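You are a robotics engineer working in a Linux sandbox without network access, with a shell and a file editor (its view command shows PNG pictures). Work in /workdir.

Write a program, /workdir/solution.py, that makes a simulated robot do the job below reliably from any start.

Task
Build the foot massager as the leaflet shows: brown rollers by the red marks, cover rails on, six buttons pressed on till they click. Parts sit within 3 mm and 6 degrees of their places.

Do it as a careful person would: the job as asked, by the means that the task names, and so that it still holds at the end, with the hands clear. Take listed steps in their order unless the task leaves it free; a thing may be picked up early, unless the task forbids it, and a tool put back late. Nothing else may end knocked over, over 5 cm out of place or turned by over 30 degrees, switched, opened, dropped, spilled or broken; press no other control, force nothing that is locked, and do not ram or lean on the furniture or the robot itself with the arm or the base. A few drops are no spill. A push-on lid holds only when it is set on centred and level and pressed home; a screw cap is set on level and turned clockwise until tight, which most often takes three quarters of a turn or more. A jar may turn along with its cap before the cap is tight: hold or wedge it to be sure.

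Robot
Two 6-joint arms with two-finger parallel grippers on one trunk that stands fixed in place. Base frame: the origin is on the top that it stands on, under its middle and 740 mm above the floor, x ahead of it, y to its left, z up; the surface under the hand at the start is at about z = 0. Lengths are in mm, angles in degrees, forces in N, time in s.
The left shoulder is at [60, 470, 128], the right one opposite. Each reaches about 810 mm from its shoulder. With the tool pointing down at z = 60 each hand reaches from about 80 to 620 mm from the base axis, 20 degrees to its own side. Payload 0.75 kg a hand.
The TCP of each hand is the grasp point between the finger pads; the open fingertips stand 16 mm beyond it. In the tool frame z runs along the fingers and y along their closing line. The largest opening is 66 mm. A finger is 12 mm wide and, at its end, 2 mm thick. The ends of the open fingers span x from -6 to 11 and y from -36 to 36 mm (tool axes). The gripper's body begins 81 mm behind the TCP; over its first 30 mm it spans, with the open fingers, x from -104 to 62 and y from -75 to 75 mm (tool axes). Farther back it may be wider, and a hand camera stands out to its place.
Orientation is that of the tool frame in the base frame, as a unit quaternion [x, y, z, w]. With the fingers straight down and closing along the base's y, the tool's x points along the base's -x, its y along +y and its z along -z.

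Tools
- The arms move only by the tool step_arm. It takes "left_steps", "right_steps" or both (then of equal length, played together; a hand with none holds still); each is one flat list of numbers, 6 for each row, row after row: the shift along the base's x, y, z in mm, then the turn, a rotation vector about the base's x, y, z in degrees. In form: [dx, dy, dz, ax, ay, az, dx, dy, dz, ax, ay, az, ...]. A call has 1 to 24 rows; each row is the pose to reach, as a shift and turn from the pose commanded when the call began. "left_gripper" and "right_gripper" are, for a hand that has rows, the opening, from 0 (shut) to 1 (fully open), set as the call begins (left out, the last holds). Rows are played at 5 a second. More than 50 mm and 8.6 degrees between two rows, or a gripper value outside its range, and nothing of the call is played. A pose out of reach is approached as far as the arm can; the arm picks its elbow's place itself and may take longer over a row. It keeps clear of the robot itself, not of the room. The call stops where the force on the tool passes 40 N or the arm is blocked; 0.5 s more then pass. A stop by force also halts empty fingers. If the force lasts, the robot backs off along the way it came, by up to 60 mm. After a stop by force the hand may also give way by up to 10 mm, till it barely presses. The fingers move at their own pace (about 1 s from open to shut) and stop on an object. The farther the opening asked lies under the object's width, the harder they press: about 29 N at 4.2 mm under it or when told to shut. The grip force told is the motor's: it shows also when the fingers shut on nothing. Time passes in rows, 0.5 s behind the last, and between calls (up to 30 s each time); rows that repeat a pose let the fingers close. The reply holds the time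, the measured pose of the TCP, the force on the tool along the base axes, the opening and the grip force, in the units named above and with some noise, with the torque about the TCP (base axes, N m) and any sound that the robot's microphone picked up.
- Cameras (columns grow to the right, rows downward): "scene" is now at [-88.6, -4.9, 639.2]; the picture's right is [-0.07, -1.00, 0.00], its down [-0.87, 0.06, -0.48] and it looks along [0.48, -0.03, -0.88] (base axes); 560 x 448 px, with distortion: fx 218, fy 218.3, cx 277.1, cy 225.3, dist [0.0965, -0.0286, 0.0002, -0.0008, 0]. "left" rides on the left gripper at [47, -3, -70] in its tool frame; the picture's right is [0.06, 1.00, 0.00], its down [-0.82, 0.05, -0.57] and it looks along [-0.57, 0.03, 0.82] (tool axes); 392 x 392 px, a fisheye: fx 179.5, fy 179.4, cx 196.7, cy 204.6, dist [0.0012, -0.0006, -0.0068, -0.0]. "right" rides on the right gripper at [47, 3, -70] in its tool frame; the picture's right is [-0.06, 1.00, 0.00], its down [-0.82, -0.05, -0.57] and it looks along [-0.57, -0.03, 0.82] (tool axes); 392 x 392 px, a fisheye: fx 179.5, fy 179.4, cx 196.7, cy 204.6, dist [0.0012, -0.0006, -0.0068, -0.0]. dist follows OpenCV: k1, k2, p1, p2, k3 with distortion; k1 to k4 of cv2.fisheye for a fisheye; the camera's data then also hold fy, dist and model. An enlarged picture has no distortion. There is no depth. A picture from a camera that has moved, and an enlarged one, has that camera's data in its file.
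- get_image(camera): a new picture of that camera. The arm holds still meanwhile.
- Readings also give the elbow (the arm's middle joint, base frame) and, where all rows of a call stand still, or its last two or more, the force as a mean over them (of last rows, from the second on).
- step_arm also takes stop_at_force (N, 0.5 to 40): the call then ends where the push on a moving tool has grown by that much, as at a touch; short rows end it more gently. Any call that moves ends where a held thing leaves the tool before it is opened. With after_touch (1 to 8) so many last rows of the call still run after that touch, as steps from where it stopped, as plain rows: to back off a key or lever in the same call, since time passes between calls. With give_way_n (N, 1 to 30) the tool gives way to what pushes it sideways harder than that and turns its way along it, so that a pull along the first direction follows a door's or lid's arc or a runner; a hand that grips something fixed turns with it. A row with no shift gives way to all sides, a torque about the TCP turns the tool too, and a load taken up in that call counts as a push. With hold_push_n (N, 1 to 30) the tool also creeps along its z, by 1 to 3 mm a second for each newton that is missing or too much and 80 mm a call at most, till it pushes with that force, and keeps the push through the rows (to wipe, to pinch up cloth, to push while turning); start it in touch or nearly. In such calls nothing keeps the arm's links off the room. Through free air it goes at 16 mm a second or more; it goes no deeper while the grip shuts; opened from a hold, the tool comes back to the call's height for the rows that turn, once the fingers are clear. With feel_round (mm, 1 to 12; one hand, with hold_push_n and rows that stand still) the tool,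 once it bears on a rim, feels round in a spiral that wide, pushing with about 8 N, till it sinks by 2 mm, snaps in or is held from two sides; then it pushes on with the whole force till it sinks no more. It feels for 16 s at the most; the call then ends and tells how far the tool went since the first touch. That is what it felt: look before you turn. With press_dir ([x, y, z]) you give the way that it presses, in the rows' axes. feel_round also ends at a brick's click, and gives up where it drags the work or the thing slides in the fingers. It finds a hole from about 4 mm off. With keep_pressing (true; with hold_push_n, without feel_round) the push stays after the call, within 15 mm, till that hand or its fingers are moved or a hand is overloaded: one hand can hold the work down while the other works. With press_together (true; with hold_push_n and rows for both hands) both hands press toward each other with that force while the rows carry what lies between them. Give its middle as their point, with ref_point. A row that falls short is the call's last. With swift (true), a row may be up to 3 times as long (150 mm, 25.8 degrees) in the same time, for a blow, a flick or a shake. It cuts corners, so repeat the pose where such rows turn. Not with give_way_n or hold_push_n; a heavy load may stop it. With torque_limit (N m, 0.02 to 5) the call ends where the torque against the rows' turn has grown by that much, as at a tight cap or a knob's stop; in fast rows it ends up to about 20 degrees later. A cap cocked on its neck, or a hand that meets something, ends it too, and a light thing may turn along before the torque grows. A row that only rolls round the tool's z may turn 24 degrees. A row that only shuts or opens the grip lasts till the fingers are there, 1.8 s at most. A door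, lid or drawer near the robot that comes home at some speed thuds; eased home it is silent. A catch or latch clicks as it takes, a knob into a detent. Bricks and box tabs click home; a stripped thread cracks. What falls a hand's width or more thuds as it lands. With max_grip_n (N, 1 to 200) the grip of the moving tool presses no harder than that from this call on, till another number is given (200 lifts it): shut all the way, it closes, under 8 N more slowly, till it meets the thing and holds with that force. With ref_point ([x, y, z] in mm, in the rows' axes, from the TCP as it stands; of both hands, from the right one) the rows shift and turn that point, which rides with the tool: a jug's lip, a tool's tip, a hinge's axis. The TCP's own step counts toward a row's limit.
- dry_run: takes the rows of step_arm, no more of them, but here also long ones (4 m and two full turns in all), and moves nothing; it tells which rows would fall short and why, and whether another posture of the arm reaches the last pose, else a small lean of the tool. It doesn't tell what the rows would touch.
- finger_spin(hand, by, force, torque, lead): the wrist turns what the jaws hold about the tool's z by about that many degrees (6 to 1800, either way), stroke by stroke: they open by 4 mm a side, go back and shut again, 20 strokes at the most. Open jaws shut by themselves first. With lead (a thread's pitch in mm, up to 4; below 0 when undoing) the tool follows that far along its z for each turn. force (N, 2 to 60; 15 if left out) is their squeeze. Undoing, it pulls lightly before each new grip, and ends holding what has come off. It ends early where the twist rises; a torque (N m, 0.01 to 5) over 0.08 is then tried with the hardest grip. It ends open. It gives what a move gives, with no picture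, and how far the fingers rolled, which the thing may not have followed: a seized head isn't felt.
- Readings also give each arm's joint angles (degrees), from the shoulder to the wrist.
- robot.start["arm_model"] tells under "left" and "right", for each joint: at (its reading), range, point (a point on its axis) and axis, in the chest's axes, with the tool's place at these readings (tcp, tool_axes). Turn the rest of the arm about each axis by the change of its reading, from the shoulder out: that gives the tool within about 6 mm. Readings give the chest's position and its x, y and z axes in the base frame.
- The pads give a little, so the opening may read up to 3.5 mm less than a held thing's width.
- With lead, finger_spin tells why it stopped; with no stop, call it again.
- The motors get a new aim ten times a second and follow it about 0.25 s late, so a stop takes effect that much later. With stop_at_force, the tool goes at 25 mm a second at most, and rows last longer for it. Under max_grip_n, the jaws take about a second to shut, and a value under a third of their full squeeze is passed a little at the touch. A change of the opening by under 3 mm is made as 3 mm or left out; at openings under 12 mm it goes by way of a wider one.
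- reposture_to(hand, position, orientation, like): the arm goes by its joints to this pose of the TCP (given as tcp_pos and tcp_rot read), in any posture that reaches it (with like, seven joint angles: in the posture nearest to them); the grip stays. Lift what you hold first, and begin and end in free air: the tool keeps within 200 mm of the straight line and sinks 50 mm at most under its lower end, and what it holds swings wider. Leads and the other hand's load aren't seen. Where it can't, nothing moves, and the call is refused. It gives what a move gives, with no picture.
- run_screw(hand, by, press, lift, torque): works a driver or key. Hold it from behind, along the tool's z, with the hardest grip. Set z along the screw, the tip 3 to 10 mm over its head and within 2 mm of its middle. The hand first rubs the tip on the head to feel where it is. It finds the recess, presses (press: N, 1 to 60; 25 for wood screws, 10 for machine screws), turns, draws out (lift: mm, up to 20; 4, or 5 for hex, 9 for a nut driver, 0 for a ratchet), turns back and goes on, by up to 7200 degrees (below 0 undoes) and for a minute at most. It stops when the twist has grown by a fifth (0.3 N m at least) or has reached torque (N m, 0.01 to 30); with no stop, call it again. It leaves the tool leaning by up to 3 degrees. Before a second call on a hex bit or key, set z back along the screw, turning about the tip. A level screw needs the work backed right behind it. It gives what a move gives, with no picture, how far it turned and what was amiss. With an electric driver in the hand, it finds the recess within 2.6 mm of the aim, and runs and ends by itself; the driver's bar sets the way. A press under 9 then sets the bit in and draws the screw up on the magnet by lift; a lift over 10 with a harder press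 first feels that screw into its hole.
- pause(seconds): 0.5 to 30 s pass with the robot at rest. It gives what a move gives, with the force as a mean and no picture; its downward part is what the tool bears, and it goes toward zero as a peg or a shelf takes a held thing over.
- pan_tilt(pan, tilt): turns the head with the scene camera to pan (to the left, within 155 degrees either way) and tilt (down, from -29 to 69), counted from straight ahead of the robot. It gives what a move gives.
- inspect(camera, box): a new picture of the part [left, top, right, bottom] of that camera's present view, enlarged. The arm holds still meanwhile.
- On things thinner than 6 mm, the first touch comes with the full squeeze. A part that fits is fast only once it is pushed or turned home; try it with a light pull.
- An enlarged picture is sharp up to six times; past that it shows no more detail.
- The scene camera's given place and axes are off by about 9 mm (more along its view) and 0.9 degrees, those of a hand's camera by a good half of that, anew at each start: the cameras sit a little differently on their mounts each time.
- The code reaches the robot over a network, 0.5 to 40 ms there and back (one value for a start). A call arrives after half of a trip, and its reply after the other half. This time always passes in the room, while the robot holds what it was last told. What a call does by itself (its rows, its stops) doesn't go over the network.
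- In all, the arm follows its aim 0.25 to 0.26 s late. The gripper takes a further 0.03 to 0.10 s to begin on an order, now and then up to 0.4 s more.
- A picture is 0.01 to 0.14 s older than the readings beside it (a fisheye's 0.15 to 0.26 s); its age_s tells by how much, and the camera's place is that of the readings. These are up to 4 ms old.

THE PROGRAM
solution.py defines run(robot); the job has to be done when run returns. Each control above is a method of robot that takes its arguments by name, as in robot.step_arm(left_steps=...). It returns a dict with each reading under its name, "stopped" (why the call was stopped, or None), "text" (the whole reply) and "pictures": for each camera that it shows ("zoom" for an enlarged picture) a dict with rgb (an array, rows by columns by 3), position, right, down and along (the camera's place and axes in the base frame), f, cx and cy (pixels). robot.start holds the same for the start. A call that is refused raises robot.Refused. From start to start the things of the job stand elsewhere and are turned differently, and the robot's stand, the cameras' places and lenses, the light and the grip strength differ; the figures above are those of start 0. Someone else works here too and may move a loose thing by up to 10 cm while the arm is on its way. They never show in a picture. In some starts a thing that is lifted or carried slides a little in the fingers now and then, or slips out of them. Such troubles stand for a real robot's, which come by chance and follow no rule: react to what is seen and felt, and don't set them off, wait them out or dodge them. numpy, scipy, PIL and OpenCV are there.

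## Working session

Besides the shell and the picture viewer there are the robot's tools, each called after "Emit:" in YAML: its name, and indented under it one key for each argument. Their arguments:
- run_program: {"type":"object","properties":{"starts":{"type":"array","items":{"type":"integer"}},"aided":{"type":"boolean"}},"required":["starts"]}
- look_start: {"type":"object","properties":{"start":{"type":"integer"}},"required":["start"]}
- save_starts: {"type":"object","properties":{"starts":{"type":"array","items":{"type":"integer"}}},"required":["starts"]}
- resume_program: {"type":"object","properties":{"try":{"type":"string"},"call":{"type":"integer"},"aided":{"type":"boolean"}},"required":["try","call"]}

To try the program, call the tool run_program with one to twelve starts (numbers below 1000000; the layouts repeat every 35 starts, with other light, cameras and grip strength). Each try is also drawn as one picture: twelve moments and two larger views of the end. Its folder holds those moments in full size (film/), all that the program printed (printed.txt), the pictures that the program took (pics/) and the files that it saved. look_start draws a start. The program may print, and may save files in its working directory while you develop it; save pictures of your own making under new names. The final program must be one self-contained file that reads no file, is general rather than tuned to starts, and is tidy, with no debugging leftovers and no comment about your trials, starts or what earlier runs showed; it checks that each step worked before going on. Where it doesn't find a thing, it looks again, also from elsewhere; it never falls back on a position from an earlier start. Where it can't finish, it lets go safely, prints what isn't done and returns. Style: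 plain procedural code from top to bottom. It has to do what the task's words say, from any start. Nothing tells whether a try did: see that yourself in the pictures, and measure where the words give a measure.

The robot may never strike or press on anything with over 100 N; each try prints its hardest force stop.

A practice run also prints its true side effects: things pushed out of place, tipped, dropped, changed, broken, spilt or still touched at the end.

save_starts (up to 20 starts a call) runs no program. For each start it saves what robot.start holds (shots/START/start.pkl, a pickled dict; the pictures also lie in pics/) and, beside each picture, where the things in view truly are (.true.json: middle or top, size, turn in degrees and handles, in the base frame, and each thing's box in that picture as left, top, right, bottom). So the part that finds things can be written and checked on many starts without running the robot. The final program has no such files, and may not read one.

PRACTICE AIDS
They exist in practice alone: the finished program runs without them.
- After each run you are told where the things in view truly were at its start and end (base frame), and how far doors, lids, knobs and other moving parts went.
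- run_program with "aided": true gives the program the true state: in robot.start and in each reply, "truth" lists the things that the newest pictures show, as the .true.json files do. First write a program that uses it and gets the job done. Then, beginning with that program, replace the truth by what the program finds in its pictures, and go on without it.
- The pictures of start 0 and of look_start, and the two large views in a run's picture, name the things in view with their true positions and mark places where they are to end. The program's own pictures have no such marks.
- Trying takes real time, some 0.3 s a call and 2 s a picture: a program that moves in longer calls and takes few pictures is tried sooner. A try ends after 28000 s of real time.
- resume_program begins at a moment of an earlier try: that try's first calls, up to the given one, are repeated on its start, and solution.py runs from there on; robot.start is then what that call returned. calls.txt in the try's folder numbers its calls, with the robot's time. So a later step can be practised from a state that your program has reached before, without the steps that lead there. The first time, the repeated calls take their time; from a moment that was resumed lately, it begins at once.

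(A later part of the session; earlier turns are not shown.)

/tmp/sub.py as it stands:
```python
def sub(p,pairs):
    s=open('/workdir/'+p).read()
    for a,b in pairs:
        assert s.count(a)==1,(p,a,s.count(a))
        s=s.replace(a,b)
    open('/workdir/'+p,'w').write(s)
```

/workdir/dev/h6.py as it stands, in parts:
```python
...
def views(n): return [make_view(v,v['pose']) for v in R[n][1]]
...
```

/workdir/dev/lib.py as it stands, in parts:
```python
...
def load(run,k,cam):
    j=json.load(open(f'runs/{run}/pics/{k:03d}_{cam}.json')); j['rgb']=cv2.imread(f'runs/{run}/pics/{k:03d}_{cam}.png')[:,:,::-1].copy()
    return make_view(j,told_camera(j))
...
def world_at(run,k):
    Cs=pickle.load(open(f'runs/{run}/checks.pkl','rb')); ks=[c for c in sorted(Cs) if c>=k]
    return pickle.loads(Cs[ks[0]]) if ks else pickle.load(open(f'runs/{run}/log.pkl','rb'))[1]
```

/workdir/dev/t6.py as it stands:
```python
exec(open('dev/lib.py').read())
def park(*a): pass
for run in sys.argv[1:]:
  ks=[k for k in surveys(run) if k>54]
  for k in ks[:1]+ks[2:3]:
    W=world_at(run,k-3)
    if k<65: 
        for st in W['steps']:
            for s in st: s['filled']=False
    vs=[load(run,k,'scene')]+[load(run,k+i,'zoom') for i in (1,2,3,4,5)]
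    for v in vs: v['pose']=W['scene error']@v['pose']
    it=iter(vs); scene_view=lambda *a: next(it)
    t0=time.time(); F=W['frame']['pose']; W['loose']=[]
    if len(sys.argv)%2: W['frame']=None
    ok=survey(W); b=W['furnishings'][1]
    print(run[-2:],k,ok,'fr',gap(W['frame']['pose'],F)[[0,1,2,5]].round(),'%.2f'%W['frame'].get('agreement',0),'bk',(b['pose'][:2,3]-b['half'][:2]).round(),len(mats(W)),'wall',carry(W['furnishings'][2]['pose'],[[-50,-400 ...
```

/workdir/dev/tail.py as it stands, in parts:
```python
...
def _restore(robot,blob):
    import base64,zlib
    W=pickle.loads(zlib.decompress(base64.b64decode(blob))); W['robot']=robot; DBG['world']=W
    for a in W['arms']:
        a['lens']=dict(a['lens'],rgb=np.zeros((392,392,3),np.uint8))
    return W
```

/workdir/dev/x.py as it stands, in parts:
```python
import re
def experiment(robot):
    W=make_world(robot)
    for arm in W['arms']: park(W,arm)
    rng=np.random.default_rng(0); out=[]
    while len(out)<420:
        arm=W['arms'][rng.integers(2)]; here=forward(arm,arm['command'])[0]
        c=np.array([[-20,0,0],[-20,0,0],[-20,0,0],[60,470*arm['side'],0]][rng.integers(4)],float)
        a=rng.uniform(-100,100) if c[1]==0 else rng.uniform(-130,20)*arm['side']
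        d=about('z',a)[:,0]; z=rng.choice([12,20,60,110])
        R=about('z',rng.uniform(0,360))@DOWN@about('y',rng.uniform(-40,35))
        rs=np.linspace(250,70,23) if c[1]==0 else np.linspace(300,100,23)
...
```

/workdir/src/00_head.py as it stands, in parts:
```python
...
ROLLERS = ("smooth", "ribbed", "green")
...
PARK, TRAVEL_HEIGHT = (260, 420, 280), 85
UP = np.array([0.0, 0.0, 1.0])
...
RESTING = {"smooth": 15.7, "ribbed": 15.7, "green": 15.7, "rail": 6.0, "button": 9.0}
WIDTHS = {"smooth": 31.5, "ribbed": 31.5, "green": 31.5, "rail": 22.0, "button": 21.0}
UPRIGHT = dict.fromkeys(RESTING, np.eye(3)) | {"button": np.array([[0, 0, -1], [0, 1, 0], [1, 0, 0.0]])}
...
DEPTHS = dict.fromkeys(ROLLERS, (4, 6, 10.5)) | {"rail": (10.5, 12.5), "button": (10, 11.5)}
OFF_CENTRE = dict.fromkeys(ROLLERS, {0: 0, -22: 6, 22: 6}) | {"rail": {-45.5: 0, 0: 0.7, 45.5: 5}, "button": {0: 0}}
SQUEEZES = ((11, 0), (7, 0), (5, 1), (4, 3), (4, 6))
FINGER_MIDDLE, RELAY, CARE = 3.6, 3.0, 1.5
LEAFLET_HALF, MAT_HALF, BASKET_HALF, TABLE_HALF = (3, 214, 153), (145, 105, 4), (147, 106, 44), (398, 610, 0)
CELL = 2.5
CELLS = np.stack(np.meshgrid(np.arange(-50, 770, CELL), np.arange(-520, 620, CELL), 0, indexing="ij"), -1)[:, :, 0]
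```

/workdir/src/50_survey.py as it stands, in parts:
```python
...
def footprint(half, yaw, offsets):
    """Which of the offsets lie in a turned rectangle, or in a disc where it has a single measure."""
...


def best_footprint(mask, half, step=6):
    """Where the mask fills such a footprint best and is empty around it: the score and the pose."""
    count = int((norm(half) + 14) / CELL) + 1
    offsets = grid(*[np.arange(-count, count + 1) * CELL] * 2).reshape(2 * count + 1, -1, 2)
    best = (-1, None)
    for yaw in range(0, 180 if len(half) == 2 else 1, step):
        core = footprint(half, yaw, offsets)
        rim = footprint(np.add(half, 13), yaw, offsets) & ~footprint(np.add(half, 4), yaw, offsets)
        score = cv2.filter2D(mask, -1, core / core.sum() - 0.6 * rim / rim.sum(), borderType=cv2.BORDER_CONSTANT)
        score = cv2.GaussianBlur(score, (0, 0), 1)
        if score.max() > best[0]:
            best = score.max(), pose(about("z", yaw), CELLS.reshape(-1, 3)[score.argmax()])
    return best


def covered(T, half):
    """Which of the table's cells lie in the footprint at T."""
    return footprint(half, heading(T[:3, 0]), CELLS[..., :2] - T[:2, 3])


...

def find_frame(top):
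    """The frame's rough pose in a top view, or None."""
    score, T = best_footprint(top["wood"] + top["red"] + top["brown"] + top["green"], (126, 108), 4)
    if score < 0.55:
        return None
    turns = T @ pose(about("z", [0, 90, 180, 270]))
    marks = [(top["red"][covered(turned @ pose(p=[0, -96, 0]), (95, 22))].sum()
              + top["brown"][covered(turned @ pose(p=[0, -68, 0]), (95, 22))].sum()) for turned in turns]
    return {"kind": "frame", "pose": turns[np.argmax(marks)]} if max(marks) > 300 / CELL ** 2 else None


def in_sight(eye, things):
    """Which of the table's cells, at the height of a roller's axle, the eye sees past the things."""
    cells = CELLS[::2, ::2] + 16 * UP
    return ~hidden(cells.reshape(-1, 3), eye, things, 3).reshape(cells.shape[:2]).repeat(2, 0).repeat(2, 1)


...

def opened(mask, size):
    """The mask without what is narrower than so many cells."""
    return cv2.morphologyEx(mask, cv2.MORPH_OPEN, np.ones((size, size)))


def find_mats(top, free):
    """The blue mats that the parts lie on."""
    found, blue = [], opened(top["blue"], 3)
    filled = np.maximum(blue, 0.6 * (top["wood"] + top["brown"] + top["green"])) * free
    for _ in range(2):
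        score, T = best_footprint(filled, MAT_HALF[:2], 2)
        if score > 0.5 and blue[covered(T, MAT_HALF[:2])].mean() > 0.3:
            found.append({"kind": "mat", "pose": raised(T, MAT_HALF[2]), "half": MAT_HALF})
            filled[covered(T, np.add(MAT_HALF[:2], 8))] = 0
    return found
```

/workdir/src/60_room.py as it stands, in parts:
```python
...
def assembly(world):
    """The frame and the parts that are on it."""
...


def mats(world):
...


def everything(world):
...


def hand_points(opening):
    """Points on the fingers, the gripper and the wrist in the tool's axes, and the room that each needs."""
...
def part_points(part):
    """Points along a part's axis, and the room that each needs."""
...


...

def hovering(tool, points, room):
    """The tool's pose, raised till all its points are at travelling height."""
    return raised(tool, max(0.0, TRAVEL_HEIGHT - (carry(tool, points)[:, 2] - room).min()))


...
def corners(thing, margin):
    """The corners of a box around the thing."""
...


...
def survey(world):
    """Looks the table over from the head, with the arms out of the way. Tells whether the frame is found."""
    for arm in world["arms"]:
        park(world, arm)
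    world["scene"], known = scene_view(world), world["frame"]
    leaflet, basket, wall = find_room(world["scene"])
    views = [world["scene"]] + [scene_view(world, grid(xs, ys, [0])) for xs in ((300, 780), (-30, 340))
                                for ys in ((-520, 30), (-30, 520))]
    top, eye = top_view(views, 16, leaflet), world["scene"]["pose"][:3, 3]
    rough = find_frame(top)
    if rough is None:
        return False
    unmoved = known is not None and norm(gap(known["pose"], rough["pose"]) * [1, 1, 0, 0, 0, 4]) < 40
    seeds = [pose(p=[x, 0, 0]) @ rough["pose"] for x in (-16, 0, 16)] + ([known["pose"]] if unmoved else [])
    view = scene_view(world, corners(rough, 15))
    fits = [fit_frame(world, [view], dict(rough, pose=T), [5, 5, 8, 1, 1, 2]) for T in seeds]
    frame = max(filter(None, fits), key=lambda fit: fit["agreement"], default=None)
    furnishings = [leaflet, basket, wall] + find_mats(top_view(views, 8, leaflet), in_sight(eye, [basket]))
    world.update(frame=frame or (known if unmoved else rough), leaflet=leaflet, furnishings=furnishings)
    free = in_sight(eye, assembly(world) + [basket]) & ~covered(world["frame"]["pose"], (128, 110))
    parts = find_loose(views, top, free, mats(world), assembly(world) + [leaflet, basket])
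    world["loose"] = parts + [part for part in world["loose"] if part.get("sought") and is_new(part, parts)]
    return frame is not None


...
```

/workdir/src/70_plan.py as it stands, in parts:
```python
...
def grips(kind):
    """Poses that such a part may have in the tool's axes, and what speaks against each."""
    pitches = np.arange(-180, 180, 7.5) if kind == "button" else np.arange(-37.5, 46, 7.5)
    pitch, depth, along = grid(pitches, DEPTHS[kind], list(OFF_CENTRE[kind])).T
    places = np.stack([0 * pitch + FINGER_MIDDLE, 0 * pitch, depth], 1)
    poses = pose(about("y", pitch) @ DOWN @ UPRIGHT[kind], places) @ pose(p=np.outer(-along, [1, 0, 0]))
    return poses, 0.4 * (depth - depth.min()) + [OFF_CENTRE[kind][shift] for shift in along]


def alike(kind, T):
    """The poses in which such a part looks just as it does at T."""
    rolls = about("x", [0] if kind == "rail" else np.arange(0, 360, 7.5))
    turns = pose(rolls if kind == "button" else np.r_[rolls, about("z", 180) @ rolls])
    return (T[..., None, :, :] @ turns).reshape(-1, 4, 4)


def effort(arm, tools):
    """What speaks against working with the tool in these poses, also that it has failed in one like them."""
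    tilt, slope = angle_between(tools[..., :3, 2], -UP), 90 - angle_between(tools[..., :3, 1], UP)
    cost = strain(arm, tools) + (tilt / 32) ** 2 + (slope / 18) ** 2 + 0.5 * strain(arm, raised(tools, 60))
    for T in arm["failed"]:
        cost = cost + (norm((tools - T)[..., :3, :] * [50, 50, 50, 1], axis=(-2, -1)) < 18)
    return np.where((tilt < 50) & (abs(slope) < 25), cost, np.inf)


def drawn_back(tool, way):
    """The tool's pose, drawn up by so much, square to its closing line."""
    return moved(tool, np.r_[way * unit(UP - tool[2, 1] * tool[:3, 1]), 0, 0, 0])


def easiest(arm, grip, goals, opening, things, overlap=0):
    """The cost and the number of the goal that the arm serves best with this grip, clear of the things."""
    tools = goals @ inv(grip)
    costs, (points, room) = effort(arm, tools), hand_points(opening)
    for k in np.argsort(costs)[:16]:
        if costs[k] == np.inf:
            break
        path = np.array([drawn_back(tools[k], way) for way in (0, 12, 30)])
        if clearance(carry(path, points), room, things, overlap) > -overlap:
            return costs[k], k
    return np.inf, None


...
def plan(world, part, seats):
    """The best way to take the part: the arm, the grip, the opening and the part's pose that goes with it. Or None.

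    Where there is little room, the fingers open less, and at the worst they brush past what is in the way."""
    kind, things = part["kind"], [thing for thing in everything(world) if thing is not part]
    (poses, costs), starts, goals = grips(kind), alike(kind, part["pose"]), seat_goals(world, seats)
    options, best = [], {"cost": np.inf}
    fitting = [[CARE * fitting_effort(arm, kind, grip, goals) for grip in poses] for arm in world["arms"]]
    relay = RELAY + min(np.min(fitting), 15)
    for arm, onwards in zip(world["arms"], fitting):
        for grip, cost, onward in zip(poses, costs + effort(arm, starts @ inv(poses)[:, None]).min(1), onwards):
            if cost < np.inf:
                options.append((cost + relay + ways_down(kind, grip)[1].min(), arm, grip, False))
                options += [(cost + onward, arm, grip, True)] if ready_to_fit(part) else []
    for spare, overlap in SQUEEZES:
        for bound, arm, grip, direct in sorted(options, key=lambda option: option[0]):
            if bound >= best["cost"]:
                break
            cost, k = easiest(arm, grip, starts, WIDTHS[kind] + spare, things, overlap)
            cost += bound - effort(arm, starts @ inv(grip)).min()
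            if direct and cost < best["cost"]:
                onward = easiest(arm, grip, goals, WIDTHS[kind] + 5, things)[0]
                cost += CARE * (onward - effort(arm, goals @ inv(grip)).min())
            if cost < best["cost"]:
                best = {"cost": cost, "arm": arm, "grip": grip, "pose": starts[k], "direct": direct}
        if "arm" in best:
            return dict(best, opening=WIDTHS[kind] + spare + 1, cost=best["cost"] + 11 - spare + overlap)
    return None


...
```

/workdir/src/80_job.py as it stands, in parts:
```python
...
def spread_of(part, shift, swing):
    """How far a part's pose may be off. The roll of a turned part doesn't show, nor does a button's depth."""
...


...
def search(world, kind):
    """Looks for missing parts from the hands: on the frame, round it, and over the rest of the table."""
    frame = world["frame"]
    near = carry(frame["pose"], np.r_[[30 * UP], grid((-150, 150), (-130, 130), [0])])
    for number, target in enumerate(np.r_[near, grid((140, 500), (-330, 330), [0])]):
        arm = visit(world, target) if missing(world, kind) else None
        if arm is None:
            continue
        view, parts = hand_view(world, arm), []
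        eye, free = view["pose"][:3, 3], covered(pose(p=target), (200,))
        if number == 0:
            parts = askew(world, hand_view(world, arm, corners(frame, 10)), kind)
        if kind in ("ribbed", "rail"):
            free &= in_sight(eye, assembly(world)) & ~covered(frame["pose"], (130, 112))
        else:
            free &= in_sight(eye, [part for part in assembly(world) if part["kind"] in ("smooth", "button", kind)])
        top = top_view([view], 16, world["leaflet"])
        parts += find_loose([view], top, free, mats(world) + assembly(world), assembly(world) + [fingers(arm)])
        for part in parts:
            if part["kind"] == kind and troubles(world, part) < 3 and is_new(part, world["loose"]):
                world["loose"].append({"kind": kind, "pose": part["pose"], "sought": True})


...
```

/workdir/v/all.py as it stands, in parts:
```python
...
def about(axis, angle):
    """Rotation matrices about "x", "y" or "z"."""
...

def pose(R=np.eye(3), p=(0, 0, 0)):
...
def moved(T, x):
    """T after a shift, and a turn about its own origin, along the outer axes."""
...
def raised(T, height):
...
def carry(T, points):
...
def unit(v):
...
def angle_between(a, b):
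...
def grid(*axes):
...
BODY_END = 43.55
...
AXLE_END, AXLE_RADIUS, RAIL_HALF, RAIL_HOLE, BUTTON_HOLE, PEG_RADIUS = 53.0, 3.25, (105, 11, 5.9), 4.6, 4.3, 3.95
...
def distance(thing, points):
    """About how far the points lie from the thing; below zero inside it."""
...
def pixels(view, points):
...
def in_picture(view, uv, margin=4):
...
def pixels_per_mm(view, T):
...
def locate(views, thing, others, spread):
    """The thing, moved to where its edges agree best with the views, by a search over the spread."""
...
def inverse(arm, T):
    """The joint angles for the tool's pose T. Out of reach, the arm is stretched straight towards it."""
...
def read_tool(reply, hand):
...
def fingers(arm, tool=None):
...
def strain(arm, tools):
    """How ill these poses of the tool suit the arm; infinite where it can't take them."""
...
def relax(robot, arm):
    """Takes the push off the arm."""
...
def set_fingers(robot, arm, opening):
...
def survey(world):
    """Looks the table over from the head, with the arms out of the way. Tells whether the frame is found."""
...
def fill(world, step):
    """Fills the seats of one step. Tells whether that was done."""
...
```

```bash
cd /workdir && export OMP_NUM_THREADS=1 && cat > dev/t10.py <<'E'
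exec(open('dev/lib.py').read())
def park(*a): pass
_ag=agreement; _bo=borne_out
def borne_out(views,part,others):
    global agreement
    def agreement(*a):
        r=_ag(*a); print('%s%d,%d:%.2f'%(part['kind'][:2],*part['pose'][:2,3],r),end=' '); return r
    r=_bo(views,part,others); agreement=_ag; return r
for a in sys.argv[1:]:
    run,k=a.split(':'); k=int(k)
    W=world_at(run,k-3); W['loose']=[]
    vs=[load(run,k,'scene')]+[load(run,k+i,'zoom') for i in (1,2,3,4,5)]
    for v in vs: v['pose']=W['scene error']@v['pose']
    it=iter(vs); scene_view=lambda *a: next(it)
    survey(W); print('\n')
E
python3 dev/t10.py 024_start59:416 021_start61:55
```

```text
ra338,358:1.23 ra336,411:1.17 ra361,-280:1.25 ra768,523:0.31 ra737,523:0.30 ra763,-302:0.37 ri735,-240:0.78 ri-4,582:0.15 ri750,575:0.15 ri750,480:0.08 ri745,392:0.07 ri-34,502:0.16 ri717,575:0.05 ri752,-350:0.13 ri277,577:0.29 ri15,547:0.07 sm25,-452:0.26 sm735,-417:0.16 sm732,-330:0.13 ri540,-22:1.02 ri-9,527:0.05 bu334,-331:1.38 bu384,-331:1.32 bu436,-331:1.28 bu89,-343:1.31 bu279,-384:1.30 bu484,-331:1.20 bu741,-444:0.04 bu741,-414:0.10 bu736,-303:0.24 bu736,-333:0.12 

ra363,396:1.16 ra361,343:1.20 ra356,-283:1.22 ra768,340:0.37 ra768,556:0.29 ri389,-202:1.00 ri327,261:0.96 ri455,-202:1.02 ri231,276:0.84 ri752,272:0.28 ri750,367:0.06 ri750,462:0.08 ri752,575:0.18 gr258,-200:1.07 gr637,340:0.91 sm322,-202:1.04 sm394,261:0.96 sm725,-370:0.07 sm727,-477:0.08 bu157,-361:1.36 bu319,-326:1.33 bu249,-324:1.35 bu369,-379:1.13 bu731,-510:0.14 bu430,-379:1.07 bu728,-310:0.07 bu731,-406:0.06 bu728,-379:0.10 bu728,-351:0.11 
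```

```bash
cd /workdir && export OMP_NUM_THREADS=1 && python3 - <<'E'
import sys; sys.path.insert(0,'/tmp')
from sub import sub
s=open('src/50_survey.py').read()
a=s.index('def best_footprint'); b=s.index('def covered')
s=s[:a]+'''def best_footprints(mask, half, step, least):
    """The poses at which the mask fills such a footprint and is empty around it, the best first."""
    count, yaws, scores = int((norm(half) + 14) / CELL) + 1, range(0, 180 if len(half) == 2 else 1, step), []
    offsets = grid(*[np.arange(-count, count + 1) * CELL] * 2).reshape(2 * count + 1, -1, 2)
    for yaw in yaws:
        core = footprint(half, yaw, offsets)
        rim = footprint(np.add(half, 13), yaw, offsets) & ~footprint(np.add(half, 4), yaw, offsets)
        score = cv2.filter2D(mask, -1, core / core.sum() - 0.6 * rim / rim.sum(), borderType=cv2.BORDER_CONSTANT)
        scores.append(cv2.GaussianBlur(score, (0, 0), 1))
    score, best, found = np.max(scores, 0), np.argmax(scores, 0).ravel(), []
    while score.max() > least and len(found) < 30:
        found.append(pose(about("z", yaws[best[score.argmax()]]), CELLS.reshape(-1, 3)[score.argmax()]))
        score[covered(found[-1], np.multiply(half, 1.6))] = 0
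    return found


'''+s[b:]
a=s.index('def find_frame'); b=s.index('def in_sight')
s=s[:a]+'''def find_frame(top):
    """The frame's rough pose in a top view, or None."""
    for T in best_footprints(top["wood"] + top["red"] + top["brown"] + top["green"], (126, 108), 4, 0.55)[:1]:
        turns = T @ pose(about("z", [0, 90, 180, 270]))
        marks = [(top["red"][covered(turned @ pose(p=[0, -96, 0]), (95, 22))].sum()
                  + top["brown"][covered(turned @ pose(p=[0, -68, 0]), (95, 22))].sum()) for turned in turns]
        if max(marks) > 300 / CELL ** 2:
            return {"kind": "frame", "pose": turns[np.argmax(marks)]}
    return None


'''+s[b:]
a=s.index('def borne_out'); b=s.index('def opened')
s=s[:a]+'''def borne_out(views, part, known):
    """Whether the edges in the sharpest of the views bear the part out, as none of the known ones."""
    view = max(views, key=lambda view: in_picture(view, pixels(view, corners(part, 0))).mean() ** 3
               * pixels_per_mm(view, part["pose"]))
    for spread in (5, 2.5):
        part = locate([view], part, [], spread_of(part, spread, spread))
    return agreement([view], part, []) > 0.55 and all(distance(other, part["pose"][:3, 3]) > 4 for other in known)


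def find_loose(views, top, free, supports):
    """The rough poses of the parts in the free cells of the views' top view at the height of a roller's axle."""
    parts, eye, heights = [], views[0]["pose"][:3, 3], np.arange(70, -1, -2)[:, None]
    for kind, colour in (("rail", "wood"), ("ribbed", "wood"), ("green", "green"), ("smooth", "brown"),
                         ("ribbed", "ribs"), ("button", "brown")):
        half = {"rail": (104, 11), "button": (10,)}.get(kind, (43, 15))
        for T in best_footprints(top[colour] * free, half, *((3, 0.55) if kind == "rail" else (9, 0.4))):
            places = eye + (raised(T, 16)[:3, 3] - eye) * (eye[2] - heights - RESTING[kind]) / (eye[2] - 16)
            borne = np.any([distance(thing, places - (RESTING[kind] + 1) * UP) < 0 for thing in supports], 0)
            part = {"kind": kind, "pose": pose(T[:3, :3] @ UPRIGHT[kind], places[np.argmax(borne | (heights.T == 0))])}
            if borne_out(views, part, parts):
                parts.append(part)
                free = free & ~covered(T, np.add(half, 7))
    return parts


'''+s[b:]
a=s.index('def find_mats')
s=s[:a]+'''def find_mats(top, free):
    """The blue mats that the parts lie on."""
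    blue = opened(top["blue"], 3)
    filled = np.maximum(blue, 0.6 * (top["wood"] + top["brown"] + top["green"])) * free
    return [{"kind": "mat", "pose": raised(T, MAT_HALF[2]), "half": MAT_HALF}
            for T in best_footprints(filled, MAT_HALF[:2], 2, 0.5) if blue[covered(T, MAT_HALF[:2])].mean() > 0.3][:2]


'''
open('src/50_survey.py','w').write(s)
sub('src/60_room.py',[("mats(world), assembly(world) + [leaflet, basket])","mats(world))")])
sub('src/80_job.py',[(", assembly(world) + [fingers(arm)])",")")])
E
(python3 dev/t6.py 021_start39 021_start43 021_start47 021_start54 021_start61 > v/o1.txt 2>&1 &) ; python3 dev/t6.py 021_start67  024_start48 024_start59 024_start66 024_start89 > v/o2.txt 2>&1; sleep 10; cat v/o1.txt v/o2.txt | cut -c1-400;python3 dev/t10.py 024_start59:416
```

```text
39 56 True fr [-1. -2. -0. -0.] 0.71 bk [323. 470.] 2 wall [739. 753.] 70.0 [] 7s sm2 ri4 gr2 ra3 bu6
39 771 True fr [-0. -0. -0. -0.] 0.66 bk [323. 472.] 2 wall [739. 753.] 72.0 [] 6s sm2 ri4 gr2 ra3 bu6
43 82 True fr [-0.  2. -1.  0.] 0.75 bk [329. 468.] 2 wall [747. 761.] 68.0 [] 6s sm3 ri4 gr2 ra3 bu6
43 628 True fr [ 0.  2. -0. -0.] 0.60 bk [329. 466.] 2 wall [745. 759.] 70.0 [] 6s sm2 ri5 gr2 ra4 bu6
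47 57 True fr [-1.  1. -0.  0.] 0.70 bk [315. 478.] 2 wall [742. 749.] 80.0 [] 7s sm2 ri4 gr2 ra3 bu6
47 965 True fr [-0. -0. -0. -0.] 0.77 bk [315. 478.] 2 wall [742. 749.] 80.0 [] 6s sm2 ri4 gr2 ra3 bu6
54 56 True fr [-0. -1. -0. -0.] 0.71 bk [311. 424.] 2 wall [745. 738.] 38.0 [] 7s sm2 ri5 gr2 ra3 bu6
54 849 True fr [-0. -0. -0. -0.] 0.74 bk [311. 432.] 2 wall [747. 740.] 38.0 [] 6s sm2 ri4 gr2 ra3 bu6
61 55 True fr [ 0.  0. -1. -0.] 0.74 bk [321. 470.] 2 wall [740. 747.] 78.0 [] 7s sm2 ri4 gr2 ra3 bu6
61 1128 True fr [-0. -0. -0. -0.] 0.82 bk [319. 472.] 2 wall [740. 747.] 78.0 [] 6s sm2 ri4 gr2 ra3 bu6
67 56 True fr [-1. -0. -1. -0.] 0.72 bk [319. 474.] 2 wall [746. 746.] 82.0 [] 8s sm2 ri4 gr2 ra3 bu6
67 906 True fr [-0. -0. -0. -0.] 0.79 bk [319. 472.] 2 wall [746. 746.] 82.0 [] 7s sm2 ri4 gr2 ra3 bu6
48 57 True fr [-1. -0. -1. -0.] 0.71 bk [313. 476.] 2 wall [744. 744.] 84.0 [] 7s sm2 ri4 gr2 ra3 bu6
48 461 True fr [-0.  0. -1. -0.] 0.59 bk [313. 476.] 2 wall [742. 742.] 84.0 [] 7s sm2 ri4 gr2 ra4 bu6
59 58 True fr [ 1.  0. -1.  0.] 0.73 bk [313. 478.] 2 wall [744. 744.] 84.0 [] 9s sm2 ri4 gr2 ra3 bu6
59 416 True fr [-0.  0.  0. -0.] 0.79 bk [313. 478.] 2 wall [744. 744.] 84.0 [array([ 735., -240.,   16.])] 8s sm2 ri4 gr2 ra3 bu6
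66 58 True fr [-0.  1. -1.  0.] 0.72 bk [317. 474.] 2 wall [733. 747.] 74.0 [] 6s sm2 ri4 gr2 ra3 bu6
66 608 True fr [0. 0. 0. 0.] 0.79 bk [317. 474.] 2 wall [736. 743.] 78.0 [] 5s sm2 ri4 gr2 ra3 bu6
89 59 True fr [ 0.  1. -1. -0.] 0.73 bk [313. 432.] 2 wall [738. 745.] 34.0 [] 6s sm2 ri6 gr2 ra3 bu6
89 598 True fr [-0.  0.  0. -0.] 0.75 bk [313. 430.] 2 wall [738. 745.] 34.0 [] 6s sm2 ri4 gr2 ra3 bu6
ra338,358:1.23 ra336,411:1.17 ra361,-280:1.25 ra768,523:0.31 ra763,-302:0.37 ri735,-240:0.78 ri-4,582:0.15 ri750,575:0.15 ri750,405:0.37 ri-34,505:0.15 ri752,497:0.08 ri725,575:0.17 ri752,-350:0.13 ri-9,552:0.13 ri27,570:0.12 ri277,577:0.29 ri727,505:0.21 ri725,375:0.23 ri-9,525:0.13 ri725,457:0.01 ri725,400:0.15 ri752,-475:0.09 ri-9,490:0.08 sm25,-452:0.26 sm735,-417:0.16 sm732,-335:0.15 sm735,-487:0.14 ri540,-22:0.52 ri-9,527:0.05 bu334,-331:1.38 bu384,-331:1.32 bu436,-331:1.28 bu89,-343:1.31 bu279,-384:1.30 bu484,-331:1.20 bu741,-444:0.04 bu736,-303:0.24 bu741,-414:0.10 bu23,-444:0.15 bu38,-470:0.26 bu736,-333:0.12 bu18,-472:0.24 bu5,523:0.22 bu736,-503:0.10 bu774,-252:0.42 bu739,-472:0.09 bu736,-376:0.17 bu104,576:0.22 bu33,-424:0.23 bu766,-424:0.10 bu137,543:0.33 bu43,505:0.38 bu723,498:0.10 bu8,556:0.21 
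```

```bash
cd /workdir && export OMP_NUM_THREADS=1 && python3 dev/t10.py 024_start89:59 021_start54:56 | tr ' ' '\n' | awk -F: '$2>0.42' | tr '\n' ' '
```

```text
ra339,373:1.20 ra356,-328:1.19 ra343,295:1.22 ri243,214:1.02 ri310,214:1.03 ri389,-246:0.94 ri455,-246:0.94 ri282,244:0.63 ri273,185:0.57 gr180,-235:1.11 gr443,217:0.99 sm376,217:0.99 sm322,-246:1.05 bu253,-429:1.26 bu370,-407:1.20 bu329,-379:1.21 bu429,-379:1.25 bu160,-384:1.32 bu481,-379:1.23 ra336,373:1.18 ra353,-328:1.19 ra341,295:1.21 ri240,214:1.00 ri307,214:0.99 ri455,-246:0.97 ri389,-246:0.94 ri280,244:0.58 ri280,187:0.53 gr180,-235:1.11 gr440,217:0.95 sm374,217:0.94 sm319,-246:1.04 bu253,-429:1.23 bu367,-407:1.18 bu326,-376:1.22 bu160,-384:1.28 bu426,-379:1.20 bu476,-376:1.17 
```

```bash
cd /workdir && export OMP_NUM_THREADS=1 && python3 - <<'E'
import sys; sys.path.insert(0,'/tmp')
from sub import sub
sub('src/50_survey.py',[('''def borne_out(views, part, known):
    """Whether the edges in the sharpest of the views bear the part out, as none of the known ones."""''','''def borne_out(views, part):
    """Whether the edges in the sharpest of the views bear out a part that was found by its colour."""'''),
(''' > 0.55 and all(distance(other, part["pose"][:3, 3]) > 4 for other in known)''',''' > 0.6'''),
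('''    parts, eye, heights = [], views[0]["pose"][:3, 3], np.arange(70, -1, -2)[:, None]
''','''    parts, taken, eye, heights = [], np.zeros_like(free), views[0]["pose"][:3, 3], np.arange(70, -1, -2)[:, None]
'''),
("best_footprints(top[colour] * free, half,","best_footprints(top[colour] * free * ~taken, half,"),
('''            if borne_out(views, part, parts):
                parts.append(part)
                free = free & ~covered(T, np.add(half, 7))
''','''            if taken[covered(T, half)].mean() < 0.3 and borne_out(views, part):
                parts.append(part)
                taken |= covered(T, np.add(half, 7))
''')])
# sloped and pin grips
sub('src/00_head.py',[('''OFF_CENTRE = dict.fromkeys(ROLLERS, {0: 0, -22: 6, 22: 6}) | {"rail": {-45.5: 0, 0: 0.7, 45.5: 5}, "button": {0: 0}}
''','''OFF_CENTRE = dict.fromkeys(ROLLERS, {0: 0, -22: 6, 22: 6, -50: 12, 50: 12}) | {"rail": {-45.5: 0, 0: 0.7, 45.5: 5},
                                                                                "button": {0: 0}}
''')])
E
sed -i 's/def borne_out(views,part,others)/def borne_out(views,part)/; s/_bo(views,part,others)/_bo(views,part)/' dev/t10.py; python3 dev/t10.py 024_start89:59 021_start54:56 | tr ' ' '\n' | awk -F: '$2>0.42' | tr '\n' ' '; grep -n "WIDTHS\|\"opening\"\] [<>]" src/*.py
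```

```text
ra339,373:1.20 ra356,-328:1.19 ra343,295:1.22 ri243,214:1.02 ri310,214:1.03 ri389,-246:0.94 ri455,-246:0.94 gr180,-235:1.11 gr443,217:0.99 sm376,217:0.99 sm322,-246:1.05 bu253,-429:1.26 bu370,-407:1.20 bu329,-379:1.21 bu429,-379:1.25 bu160,-384:1.32 bu481,-379:1.23 ra336,373:1.18 ra353,-328:1.19 ra341,295:1.21 ri240,214:1.00 ri307,214:0.99 ri455,-246:0.97 ri389,-246:0.94 gr180,-235:1.11 gr440,217:0.95 sm374,217:0.94 sm319,-246:1.04 bu253,-429:1.23 bu367,-407:1.18 bu326,-376:1.22 bu160,-384:1.28 bu426,-379:1.20 bu476,-376:1.17 src/00_head.py:30:WIDTHS = {"smooth": 31.5, "ribbed": 31.5, "green": 31.5, "rail": 22.0, "button": 21.0}
src/70_plan.py:91:            cost, k = easiest(arm, grip, starts, WIDTHS[kind] + spare, things, overlap)
src/70_plan.py:94:                onward = easiest(arm, grip, goals, WIDTHS[kind] + 5, things)[0]
src/70_plan.py:99:            return dict(best, opening=WIDTHS[kind] + spare + 1, cost=best["cost"] + 11 - spare + overlap)
src/70_plan.py:124:    (points, room), found = hand_points(WIDTHS[kind] + 8), []
src/70_plan.py:153:    height = WIDTHS[kind] / 2 if kind == "button" else RESTING[kind]
src/80_job.py:40:    return abs(arm["opening"] - WIDTHS[arm["held"]["kind"]] + 1.5) < 3
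src/80_job.py:70:    robot, opening = world["robot"], max(arm["opening"] + 6.5, WIDTHS[arm["held"]["kind"]] + 5)
src/80_job.py:90:    if job["opening"] < WIDTHS[part["kind"]] + 10:
src/80_job.py:106:        if arm["opening"] > 8:
src/80_job.py:149:    if arm["opening"] > 8:
src/80_job.py:153:    if arm["opening"] <= 8:
src/80_job.py:171:        _, k = easiest(arm, grip, goals, WIDTHS[kind] + 5, everything(world), 3)
```

```bash
cd /workdir && export OMP_NUM_THREADS=1 && python3 - <<'E'
import sys; sys.path.insert(0,'/tmp')
from sub import sub
sub('src/00_head.py',[("{0: 0, -22: 6, 22: 6, -50: 12, 50: 12}","{0: 0, -22: 5, 22: 5, -52: 7, 52: 7}"),
("SQUEEZES = ((11, 0), (7, 0), (5, 1), (4, 3), (4, 6))","SQUEEZES = ((11, 0, 0), (7, 0, 4), (5, 1, 8), (4, 3, 13), (4, 6, 19))")])
sub('src/60_room.py',[('''def hovering(tool, points, room):
    """The tool's pose, raised till all its points are at travelling height."""
    return raised(tool, max(0.0, TRAVEL_HEIGHT - (carry(tool, points)[:, 2] - room).min()))
''','''def drawn_back(tool, height):
    """The tool's pose, drawn up by this height, square to its closing line."""
    way = UP - tool[..., 2:3, 1] * tool[..., :3, 1]
    return pose(tool[..., :3, :3], tool[..., :3, 3] + height * way / np.maximum(way[..., 2:], 0.4))


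def hovering(tool, points, room):
    """The tool's pose, drawn up till all its points are at travelling height."""
    return drawn_back(tool, max(0.0, TRAVEL_HEIGHT - (carry(tool, points)[:, 2] - room).min()))
''')])
sub('src/70_plan.py',[('''def drawn_back(tool, way):
    """The tool's pose, drawn up by so much, square to its closing line."""
    return moved(tool, np.r_[way * unit(UP - tool[2, 1] * tool[:3, 1]), 0, 0, 0])


''',''),
('''    pitch, depth, along = grid(pitches, DEPTHS[kind], list(OFF_CENTRE[kind])).T
''','''    choices = grid(pitches, DEPTHS[kind], list(OFF_CENTRE[kind]))
    pitch, depth, along = choices[(abs(choices[:, 2]) < 50) | (choices[:, 0] * np.sign(choices[:, 2]) < -20)].T
'''),
('''    """Poses that such a part may have in the tool's axes, and what speaks against each."""
''','''    """Poses that such a part may have in the tool's axes, and what speaks against each.

    In a tight spot a roller may be taken by the end of its axle, with the fingers leaning away from its body."""
'''),
('''def alike(kind, T):''','''def grip_width(kind, grip):
    """How wide the part is where the fingers take it."""
    by_axle = kind in ROLLERS and abs(carry(inv(grip), [FINGER_MIDDLE, 0, 8])[0]) > BODY_END - 2
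    return 2 * AXLE_RADIUS if by_axle else WIDTHS[kind]


def alike(kind, T):'''),
("0.5 * strain(arm, raised(tools, 60))","0.5 * strain(arm, drawn_back(tools, 60))"),
("np.where((tilt < 50) & (abs(slope) < 25), cost, np.inf)","np.where(tilt < 52, cost, np.inf)"),
("np.argsort(costs)[:16]","np.argsort(costs)[:26]"),
("for way in (0, 12, 30)]","for way in (0, 12, 30, 55)]"),
('''    for spare, overlap in SQUEEZES:
        for bound, arm, grip, direct in sorted(options, key=lambda option: option[0]):
            if bound >= best["cost"]:
                break
            cost, k = easiest(arm, grip, starts, WIDTHS[kind] + spare, things, overlap)
            cost += bound - effort(arm, starts @ inv(grip)).min()
''','''    for spare, overlap, penalty in SQUEEZES:
        for bound, arm, grip, direct in sorted(options, key=lambda option: option[0]):
            if bound + penalty >= best["cost"]:
                break
            opening = grip_width(kind, grip) + spare
            cost, k = easiest(arm, grip, starts, opening, things, overlap)
            cost += bound + penalty - effort(arm, starts @ inv(grip)).min()
'''),
('''                best = {"cost": cost, "arm": arm, "grip": grip, "pose": starts[k], "direct": direct}
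        if "arm" in best:
            return dict(best, opening=WIDTHS[kind] + spare + 1, cost=best["cost"] + 11 - spare + overlap)
    return None
''','''                best = {"cost": cost, "arm": arm, "grip": grip, "opening": opening + 1, "pose": starts[k],
                        "direct": direct, "tight": penalty > 0}
    return best if "arm" in best else None
'''),
("hand_points(WIDTHS[kind] + 8), []",'hand_points(arm["opening"] + 10), []')])
sub('src/80_job.py',[('''    return abs(arm["opening"] - WIDTHS[arm["held"]["kind"]] + 1.5) < 3''','''    return abs(arm["opening"] - grip_width(arm["held"]["kind"], arm["held"]["pose"]) + 1.5) < 3'''),
('''    robot, opening = world["robot"], max(arm["opening"] + 6.5, WIDTHS[arm["held"]["kind"]] + 5)
    relax(robot, arm)
    set_fingers(robot, arm, opening)
''','''    robot, width = world["robot"], grip_width(arm["held"]["kind"], arm["held"]["pose"])
    relax(robot, arm)
    set_fingers(robot, arm, max(arm["opening"] + 6.5, width + 5, 13))
'''),
('''    if job["opening"] < WIDTHS[part["kind"]] + 10:''','''    if job["tight"] or job["opening"] < 20:'''),
('''        if arm["opening"] > 8:
            reach''','''        if arm["opening"] > 2:
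            reach'''),
('''    if arm["opening"] > 8:
        tool = place''','''    if arm["opening"] > 2:
        tool = place'''),
('''arm["opening"] <= 8''','''arm["opening"] <= 2''')])
E
cat > dev/t3.py <<'E'
exec(open('dev/lib.py').read())
def park(*a): pass
run,k='024_start59',416
W=world_at(run,k-3); W['loose']=[]
vs=[load(run,k,'scene')]+[load(run,k+i,'zoom') for i in (1,2,3,4,5)]
for v in vs: v['pose']=W['scene error']@v['pose']
it=iter(vs); scene_view=lambda *a: next(it)
survey(W)
part=[p for p in W['loose'] if p['kind']=='ribbed'][0]
seats=[s for s in W['steps'][3] if not s['filled']]
for t in W['furnishings']: print(t['kind'],t['pose'][:3,3])
for xy,yaw in (((735,-240),90),((728,-240),90),((728,-400),90),((728,-160),90),((728,330),90),((728,420),90),((535,-60),90),((530,60),90),((522,100),90),((600,-130),0),((620,335),0),((297,560),90),((450,462),0),((190,-470),90),((60,-342),0),((50,0),90),((-20,-250),90),((620,560),90)):
    part['pose']=pose(about('z',yaw),[*xy,15.7]); t0=time.time(); j=plan(W,part,seats)
    if j: T=j['pose']@inv(j['grip'])
    print(xy,j and (j['arm']['hand'],round(j['cost'],1),j['direct'],j['opening'],j['grip'][:3,3],'tilt %.0f slope %.0f'%(angle_between(T[:3,2],-UP),90-angle_between(T[:3,1],UP))),'%.1f'%(time.time()-t0),'%.1f'%min((distance(t,part_points(part)[0]).min()-15.7) for t in everything(W) if t is not part))
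E
python3 dev/t3.py
```

```text
leaflet [618.79  79.34 132.36]
basket [460. 584.  44.]
wall [794.  84. 400.]
mat [ 357.5 -245.     4. ]
mat [337.5 320.    4. ]
(735, -240) ('right', np.float64(31.1), False, 12.5, array([-44.44,   0.  ,  30.4 ]), 'tilt 49 slope -45') 2.2 -6.7
(728, -240) ('right', np.float64(21.4), False, 18.5, array([-44.44,   0.  ,  25.9 ]), 'tilt 49 slope -45') 1.5 0.3
(728, -400) ('right', np.float64(21.5), False, 18.5, array([51.64,  0.  , 25.9 ]), 'tilt 49 slope 45') 2.2 0.3
(728, -160) ('right', np.float64(21.1), False, 18.5, array([-44.44,   0.  ,  25.9 ]), 'tilt 49 slope -45') 0.6 0.3
(728, 330) None 3.7 0.3
(728, 420) None 4.3 0.3
(535, -60) ('right', np.float64(11.5), True, 39.5, array([ 3.6,  0. , 10.5]), 'tilt 31 slope -30') 2.1 -0.7
(530, 60) ('left', np.float64(6.1), True, 43.5, array([ 3.6,  0. , 10.5]), 'tilt 23 slope -22') 0.5 1.9
(522, 100) ('left', np.float64(2.0), True, 43.5, array([3.6, 0. , 6. ]), 'tilt 11 slope -7') 0.2 8.3
(600, -130) ('right', np.float64(16.0), False, 18.5, array([-44.44,   0.  ,  30.4 ]), 'tilt 31 slope 22') 2.4 -14.9
(620, 335) ('left', np.float64(5.6), True, 43.5, array([ 3.6,  0. , 10.5]), 'tilt 24 slope -22') 0.4 26.3
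(297, 560) ('left', np.float64(18.5), False, 18.5, array([51.64,  0.  , 25.9 ]), 'tilt 43 slope -37') 9.0 0.3
(450, 462) ('left', np.float64(25.6), False, 14.5, array([48.63,  0.  , 36.5 ]), 'tilt 47 slope 37') 12.5 0.3
(190, -470) ('right', np.float64(14.6), False, 18.5, array([-37.65,   0.  ,  35.66]), 'tilt 43 slope -22') 6.0 2.5
(60, -342) ('right', np.float64(14.6), False, 18.5, array([-37.65,   0.  ,  35.66]), 'tilt 43 slope -22') 5.3 -17.0
(50, 0) ('left', np.float64(14.0), False, 18.5, array([51.64,  0.  , 23.9 ]), 'tilt 31 slope 22') 9.7 -8.3
(-20, -250) ('right', np.float64(0.9), True, 43.5, array([3.6, 0. , 4. ]), 'tilt 8 slope 0') 0.2 57.5
(620, 560) None 8.2 -2.7
```

```bash
cd /workdir && cat dev/blob.py; cat dev/x2.py | head -30; cat mk.sh; python3 -c "
import pickle; print(sorted(pickle.load(open('runs/024_start59/checks.pkl','rb'))))"; sed -n 405,420p runs/024_start59/calls.txt
```

```text
import sys,pickle,zlib,base64
C=pickle.load(open('/workdir/runs/%s/checks.pkl'%sys.argv[1],'rb'))
if len(sys.argv)<3: print(list(C))
else: open('/workdir/dev/blob.txt','w').write('BLOB=%r\n'%base64.b64encode(zlib.compress(C[int(sys.argv[2])])).decode())
def _resume(robot):
    W=_restore(robot,BLOB)
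    for a in W['arms']: a['q']=inverse(a,read_tool(robot.start,a['hand']))
    return W
def experiment(robot):
    W=_resume(robot); survey(W); seats0=W['steps'][5]
    offs=iter([(2.5,0),(0,2.5),(-2.5,0),(0,-2.5),(2,2),(-2,-2)]*3)
    global fit_on
    def fit_on(W,arm,seats):
        goals=seat_goals(W,seats); _,k=easiest(arm,arm['held']['pose'],goals,26,everything(W))
        seat=seats[k*len(seats)//len(goals)]; place=inv(W['frame']['pose'])@goals[k]
        hover_over(W,arm,goals[k]@inv(arm['held']['pose']))
        look_at_held(W,arm); look_at_frame(W,arm,[4,4,2,.5,.5,2])
        reach(robot,arm,raised(W['frame']['pose']@place,15.5)@inv(arm['held']['pose']),8)
        look_at_held(W,arm); look_at_frame(W,arm,[2,2,1,.4,.4,1])
        goal=W['frame']['pose']@place; anchor=arm['held']['pose']; tool=goal@inv(anchor)
        ey=unit(tool[:3,1]*[1,1,0]); ex=np.cross(ey,-UP); dx,dy=next(offs); arm['clicked']=False
        def E():
            e=gap(tool_pose(arm)@anchor,goal)[:3]; return '(%.1f %.1f %.1f)'%(e@ex,e@ey,e[2])
        settle(robot,arm,anchor,raised(moved(goal,np.r_[dx*ex+dy*ey,0,0,0]),10.5),AIMS['button'])
        e0=E(); t0=DBG['t']
        r=send(robot,arm,np.tile(arm['command'],(2,1)),hold_push_n=16,feel_round=3,press_dir=[0,0,-1])
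        print('FEEL',arm['hand'],'tilt %.0f'%angle_between(tool[:3,2],-UP),(dx,dy),e0,'->',E(),'click',arm['clicked'],arm['force'],'%.0fs'%(DBG['t']-t0),[l for l in r['text'].split('\n') if 'first touch' in l],str(r['stopped'])[30:90])
        if arm['clicked']:
            let_go(W,arm); seat['filled']=sits(W,arm,seat); return True
        reach(robot,arm,raised(tool_pose(arm),20),5); return False
    for _ in range(14):
        seats=[s for s in seats0 if not s['filled']]
        if not seats: break
        if not advance(W,seats): survey(W)
#!/bin/sh
cd /workdir; if [ "$1" = final ]; then cat src/*.py > solution.py; else cat src/*.py dev/tail.py $1 > solution.py; fi; python3 -m py_compile solution.py
[52, 89, 125, 182, 221, 265, 277, 317, 359, 380, 389, 398, 407, 416, 425, 434, 443, 452, 461, 470, 480, 490, 499]
405 620.5 s inspect
406 620.6 s inspect
407 621.0 s inspect
408 633.6 s step_arm
409 633.6 s inspect
410 637.0 s step_arm
411 637.0 s get_image
412 637.2 s inspect
413 637.2 s inspect
414 637.3 s inspect
415 637.3 s inspect
416 637.8 s inspect
417 650.0 s step_arm
418 650.0 s inspect
419 653.4 s step_arm
420 653.4 s get_image
```

```bash
cd /workdir && cat > dev/x2.py <<'E'
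def _resume(robot):
    W=_restore(robot,BLOB)
    for a in W['arms']: a['q']=inverse(a,read_tool(robot.start,a['hand']))
    W['troubles']=[]
    return W
E
cat > dev/x3.py <<'E'
def experiment(robot):
    W=_resume(robot); survey(W); print(fill(W,W['steps'][3]))
E
python3 dev/blob.py 024_start59 380 && cat dev/blob.txt dev/x2.py dev/x3.py > dev/x.py && ./mk.sh dev/x.py
```

```text
(no output)
```

Emit:
resume_program:
  try: "024_start59"
  call: 380

```text
start 59: the program ran to its end; ended at 768 s after 103 calls; force stops 0; side effects: none; picture: runs/025_start59/film.png
truly, at the start (base frame, mm): roller frame middle [302.0, 58.0, 29.0], turned -86.0 degrees; smooth foot roller middle [375.0, 276.0, 23.0], turned -87.0 degrees; ribbed foot roller middle [243.0, 270.0, 23.0], turned -87.0 degrees; knobbed foot roller middle [470.0, 251.0, 24.0], turned -78.0 degrees; ribbed foot roller middle [309.0, 273.0, 23.0], turned -87.0 degrees; smooth foot roller middle [323.0, -200.0, 23.0], turned -90.0 degrees; ribbed foot roller middle [455.0, -200.0, 23.0], turned -90.0 degrees; knobbed foot roller middle [171.0, -200.0, 19.0], turned -21.0 degrees; ribbed foot roller middle [389.0, -164.0, 23.0], turned -91.0 degrees; cover rail middle [337.0, 355.0, 14.0], turned -87.0 degrees; cover rail middle [335.0, 406.0, 14.0], turned -87.0 degrees; cover rail middle [355.0, -281.0, 14.0], turned -90.0 degrees; wooden button middle [85.0, -343.0, 9.0], turned 136.0 degrees; wooden button middle [273.0, -383.0, 9.0], turned 175.0 degrees; wooden button middle [330.0, -333.0, 17.0], turned -90.0 degrees; wooden button middle [380.0, -333.0, 17.0], turned -90.0 degrees
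truly, at the end (base frame, mm): roller frame middle [302.0, 58.0, 29.0], turned -86.0 degrees; smooth foot roller middle [231.0, 108.0, 31.0], turned -86.0 degrees; ribbed foot roller middle [368.0, 118.0, 31.0], turned -86.0 degrees; knobbed foot roller middle [322.0, 114.0, 31.0], turned -86.0 degrees; ribbed foot roller middle [277.0, 111.0, 31.0], turned -86.0 degrees; smooth foot roller middle [236.0, -2.0, 31.0], turned -86.0 degrees; ribbed foot roller middle [375.0, 6.0, 31.0], turned -86.0 degrees; knobbed foot roller middle [328.0, 3.0, 31.0], turned 94.0 degrees; ribbed foot roller middle [283.0, 1.0, 31.0], turned -86.0 degrees; cover rail middle [337.0, 355.0, 14.0], turned -87.0 degrees; cover rail middle [335.0, 406.0, 14.0], turned -87.0 degrees; cover rail middle [355.0, -281.0, 14.0], turned -90.0 degrees; wooden button middle [85.0, -343.0, 9.0], turned 136.0 degrees; wooden button middle [273.0, -383.0, 9.0], turned 175.0 degrees; wooden button middle [330.0, -333.0, 17.0], turned -90.0 degrees; wooden button middle [380.0, -333.0, 17.0], turned -90.0 degrees
                                                                                                                                                                                                                                                                                                                                                                                                                                                                                                                                                                                                                                                                                                                                                                                                                                                                                                                                                                                                                                                                                                                                                                                                                                                                                                                                                    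                                                                                                                                                                                                                                                                                                                                                                                                                                                                                                                                                                                                                                                                                                                                                                                                                                                                                                                                                                                                                                                                                                                                 
left: ['rail', 'rail', 'rail', 'button', 'button', 'button', 'button', 'button', 'button'] real 128 s, cpu 57
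```

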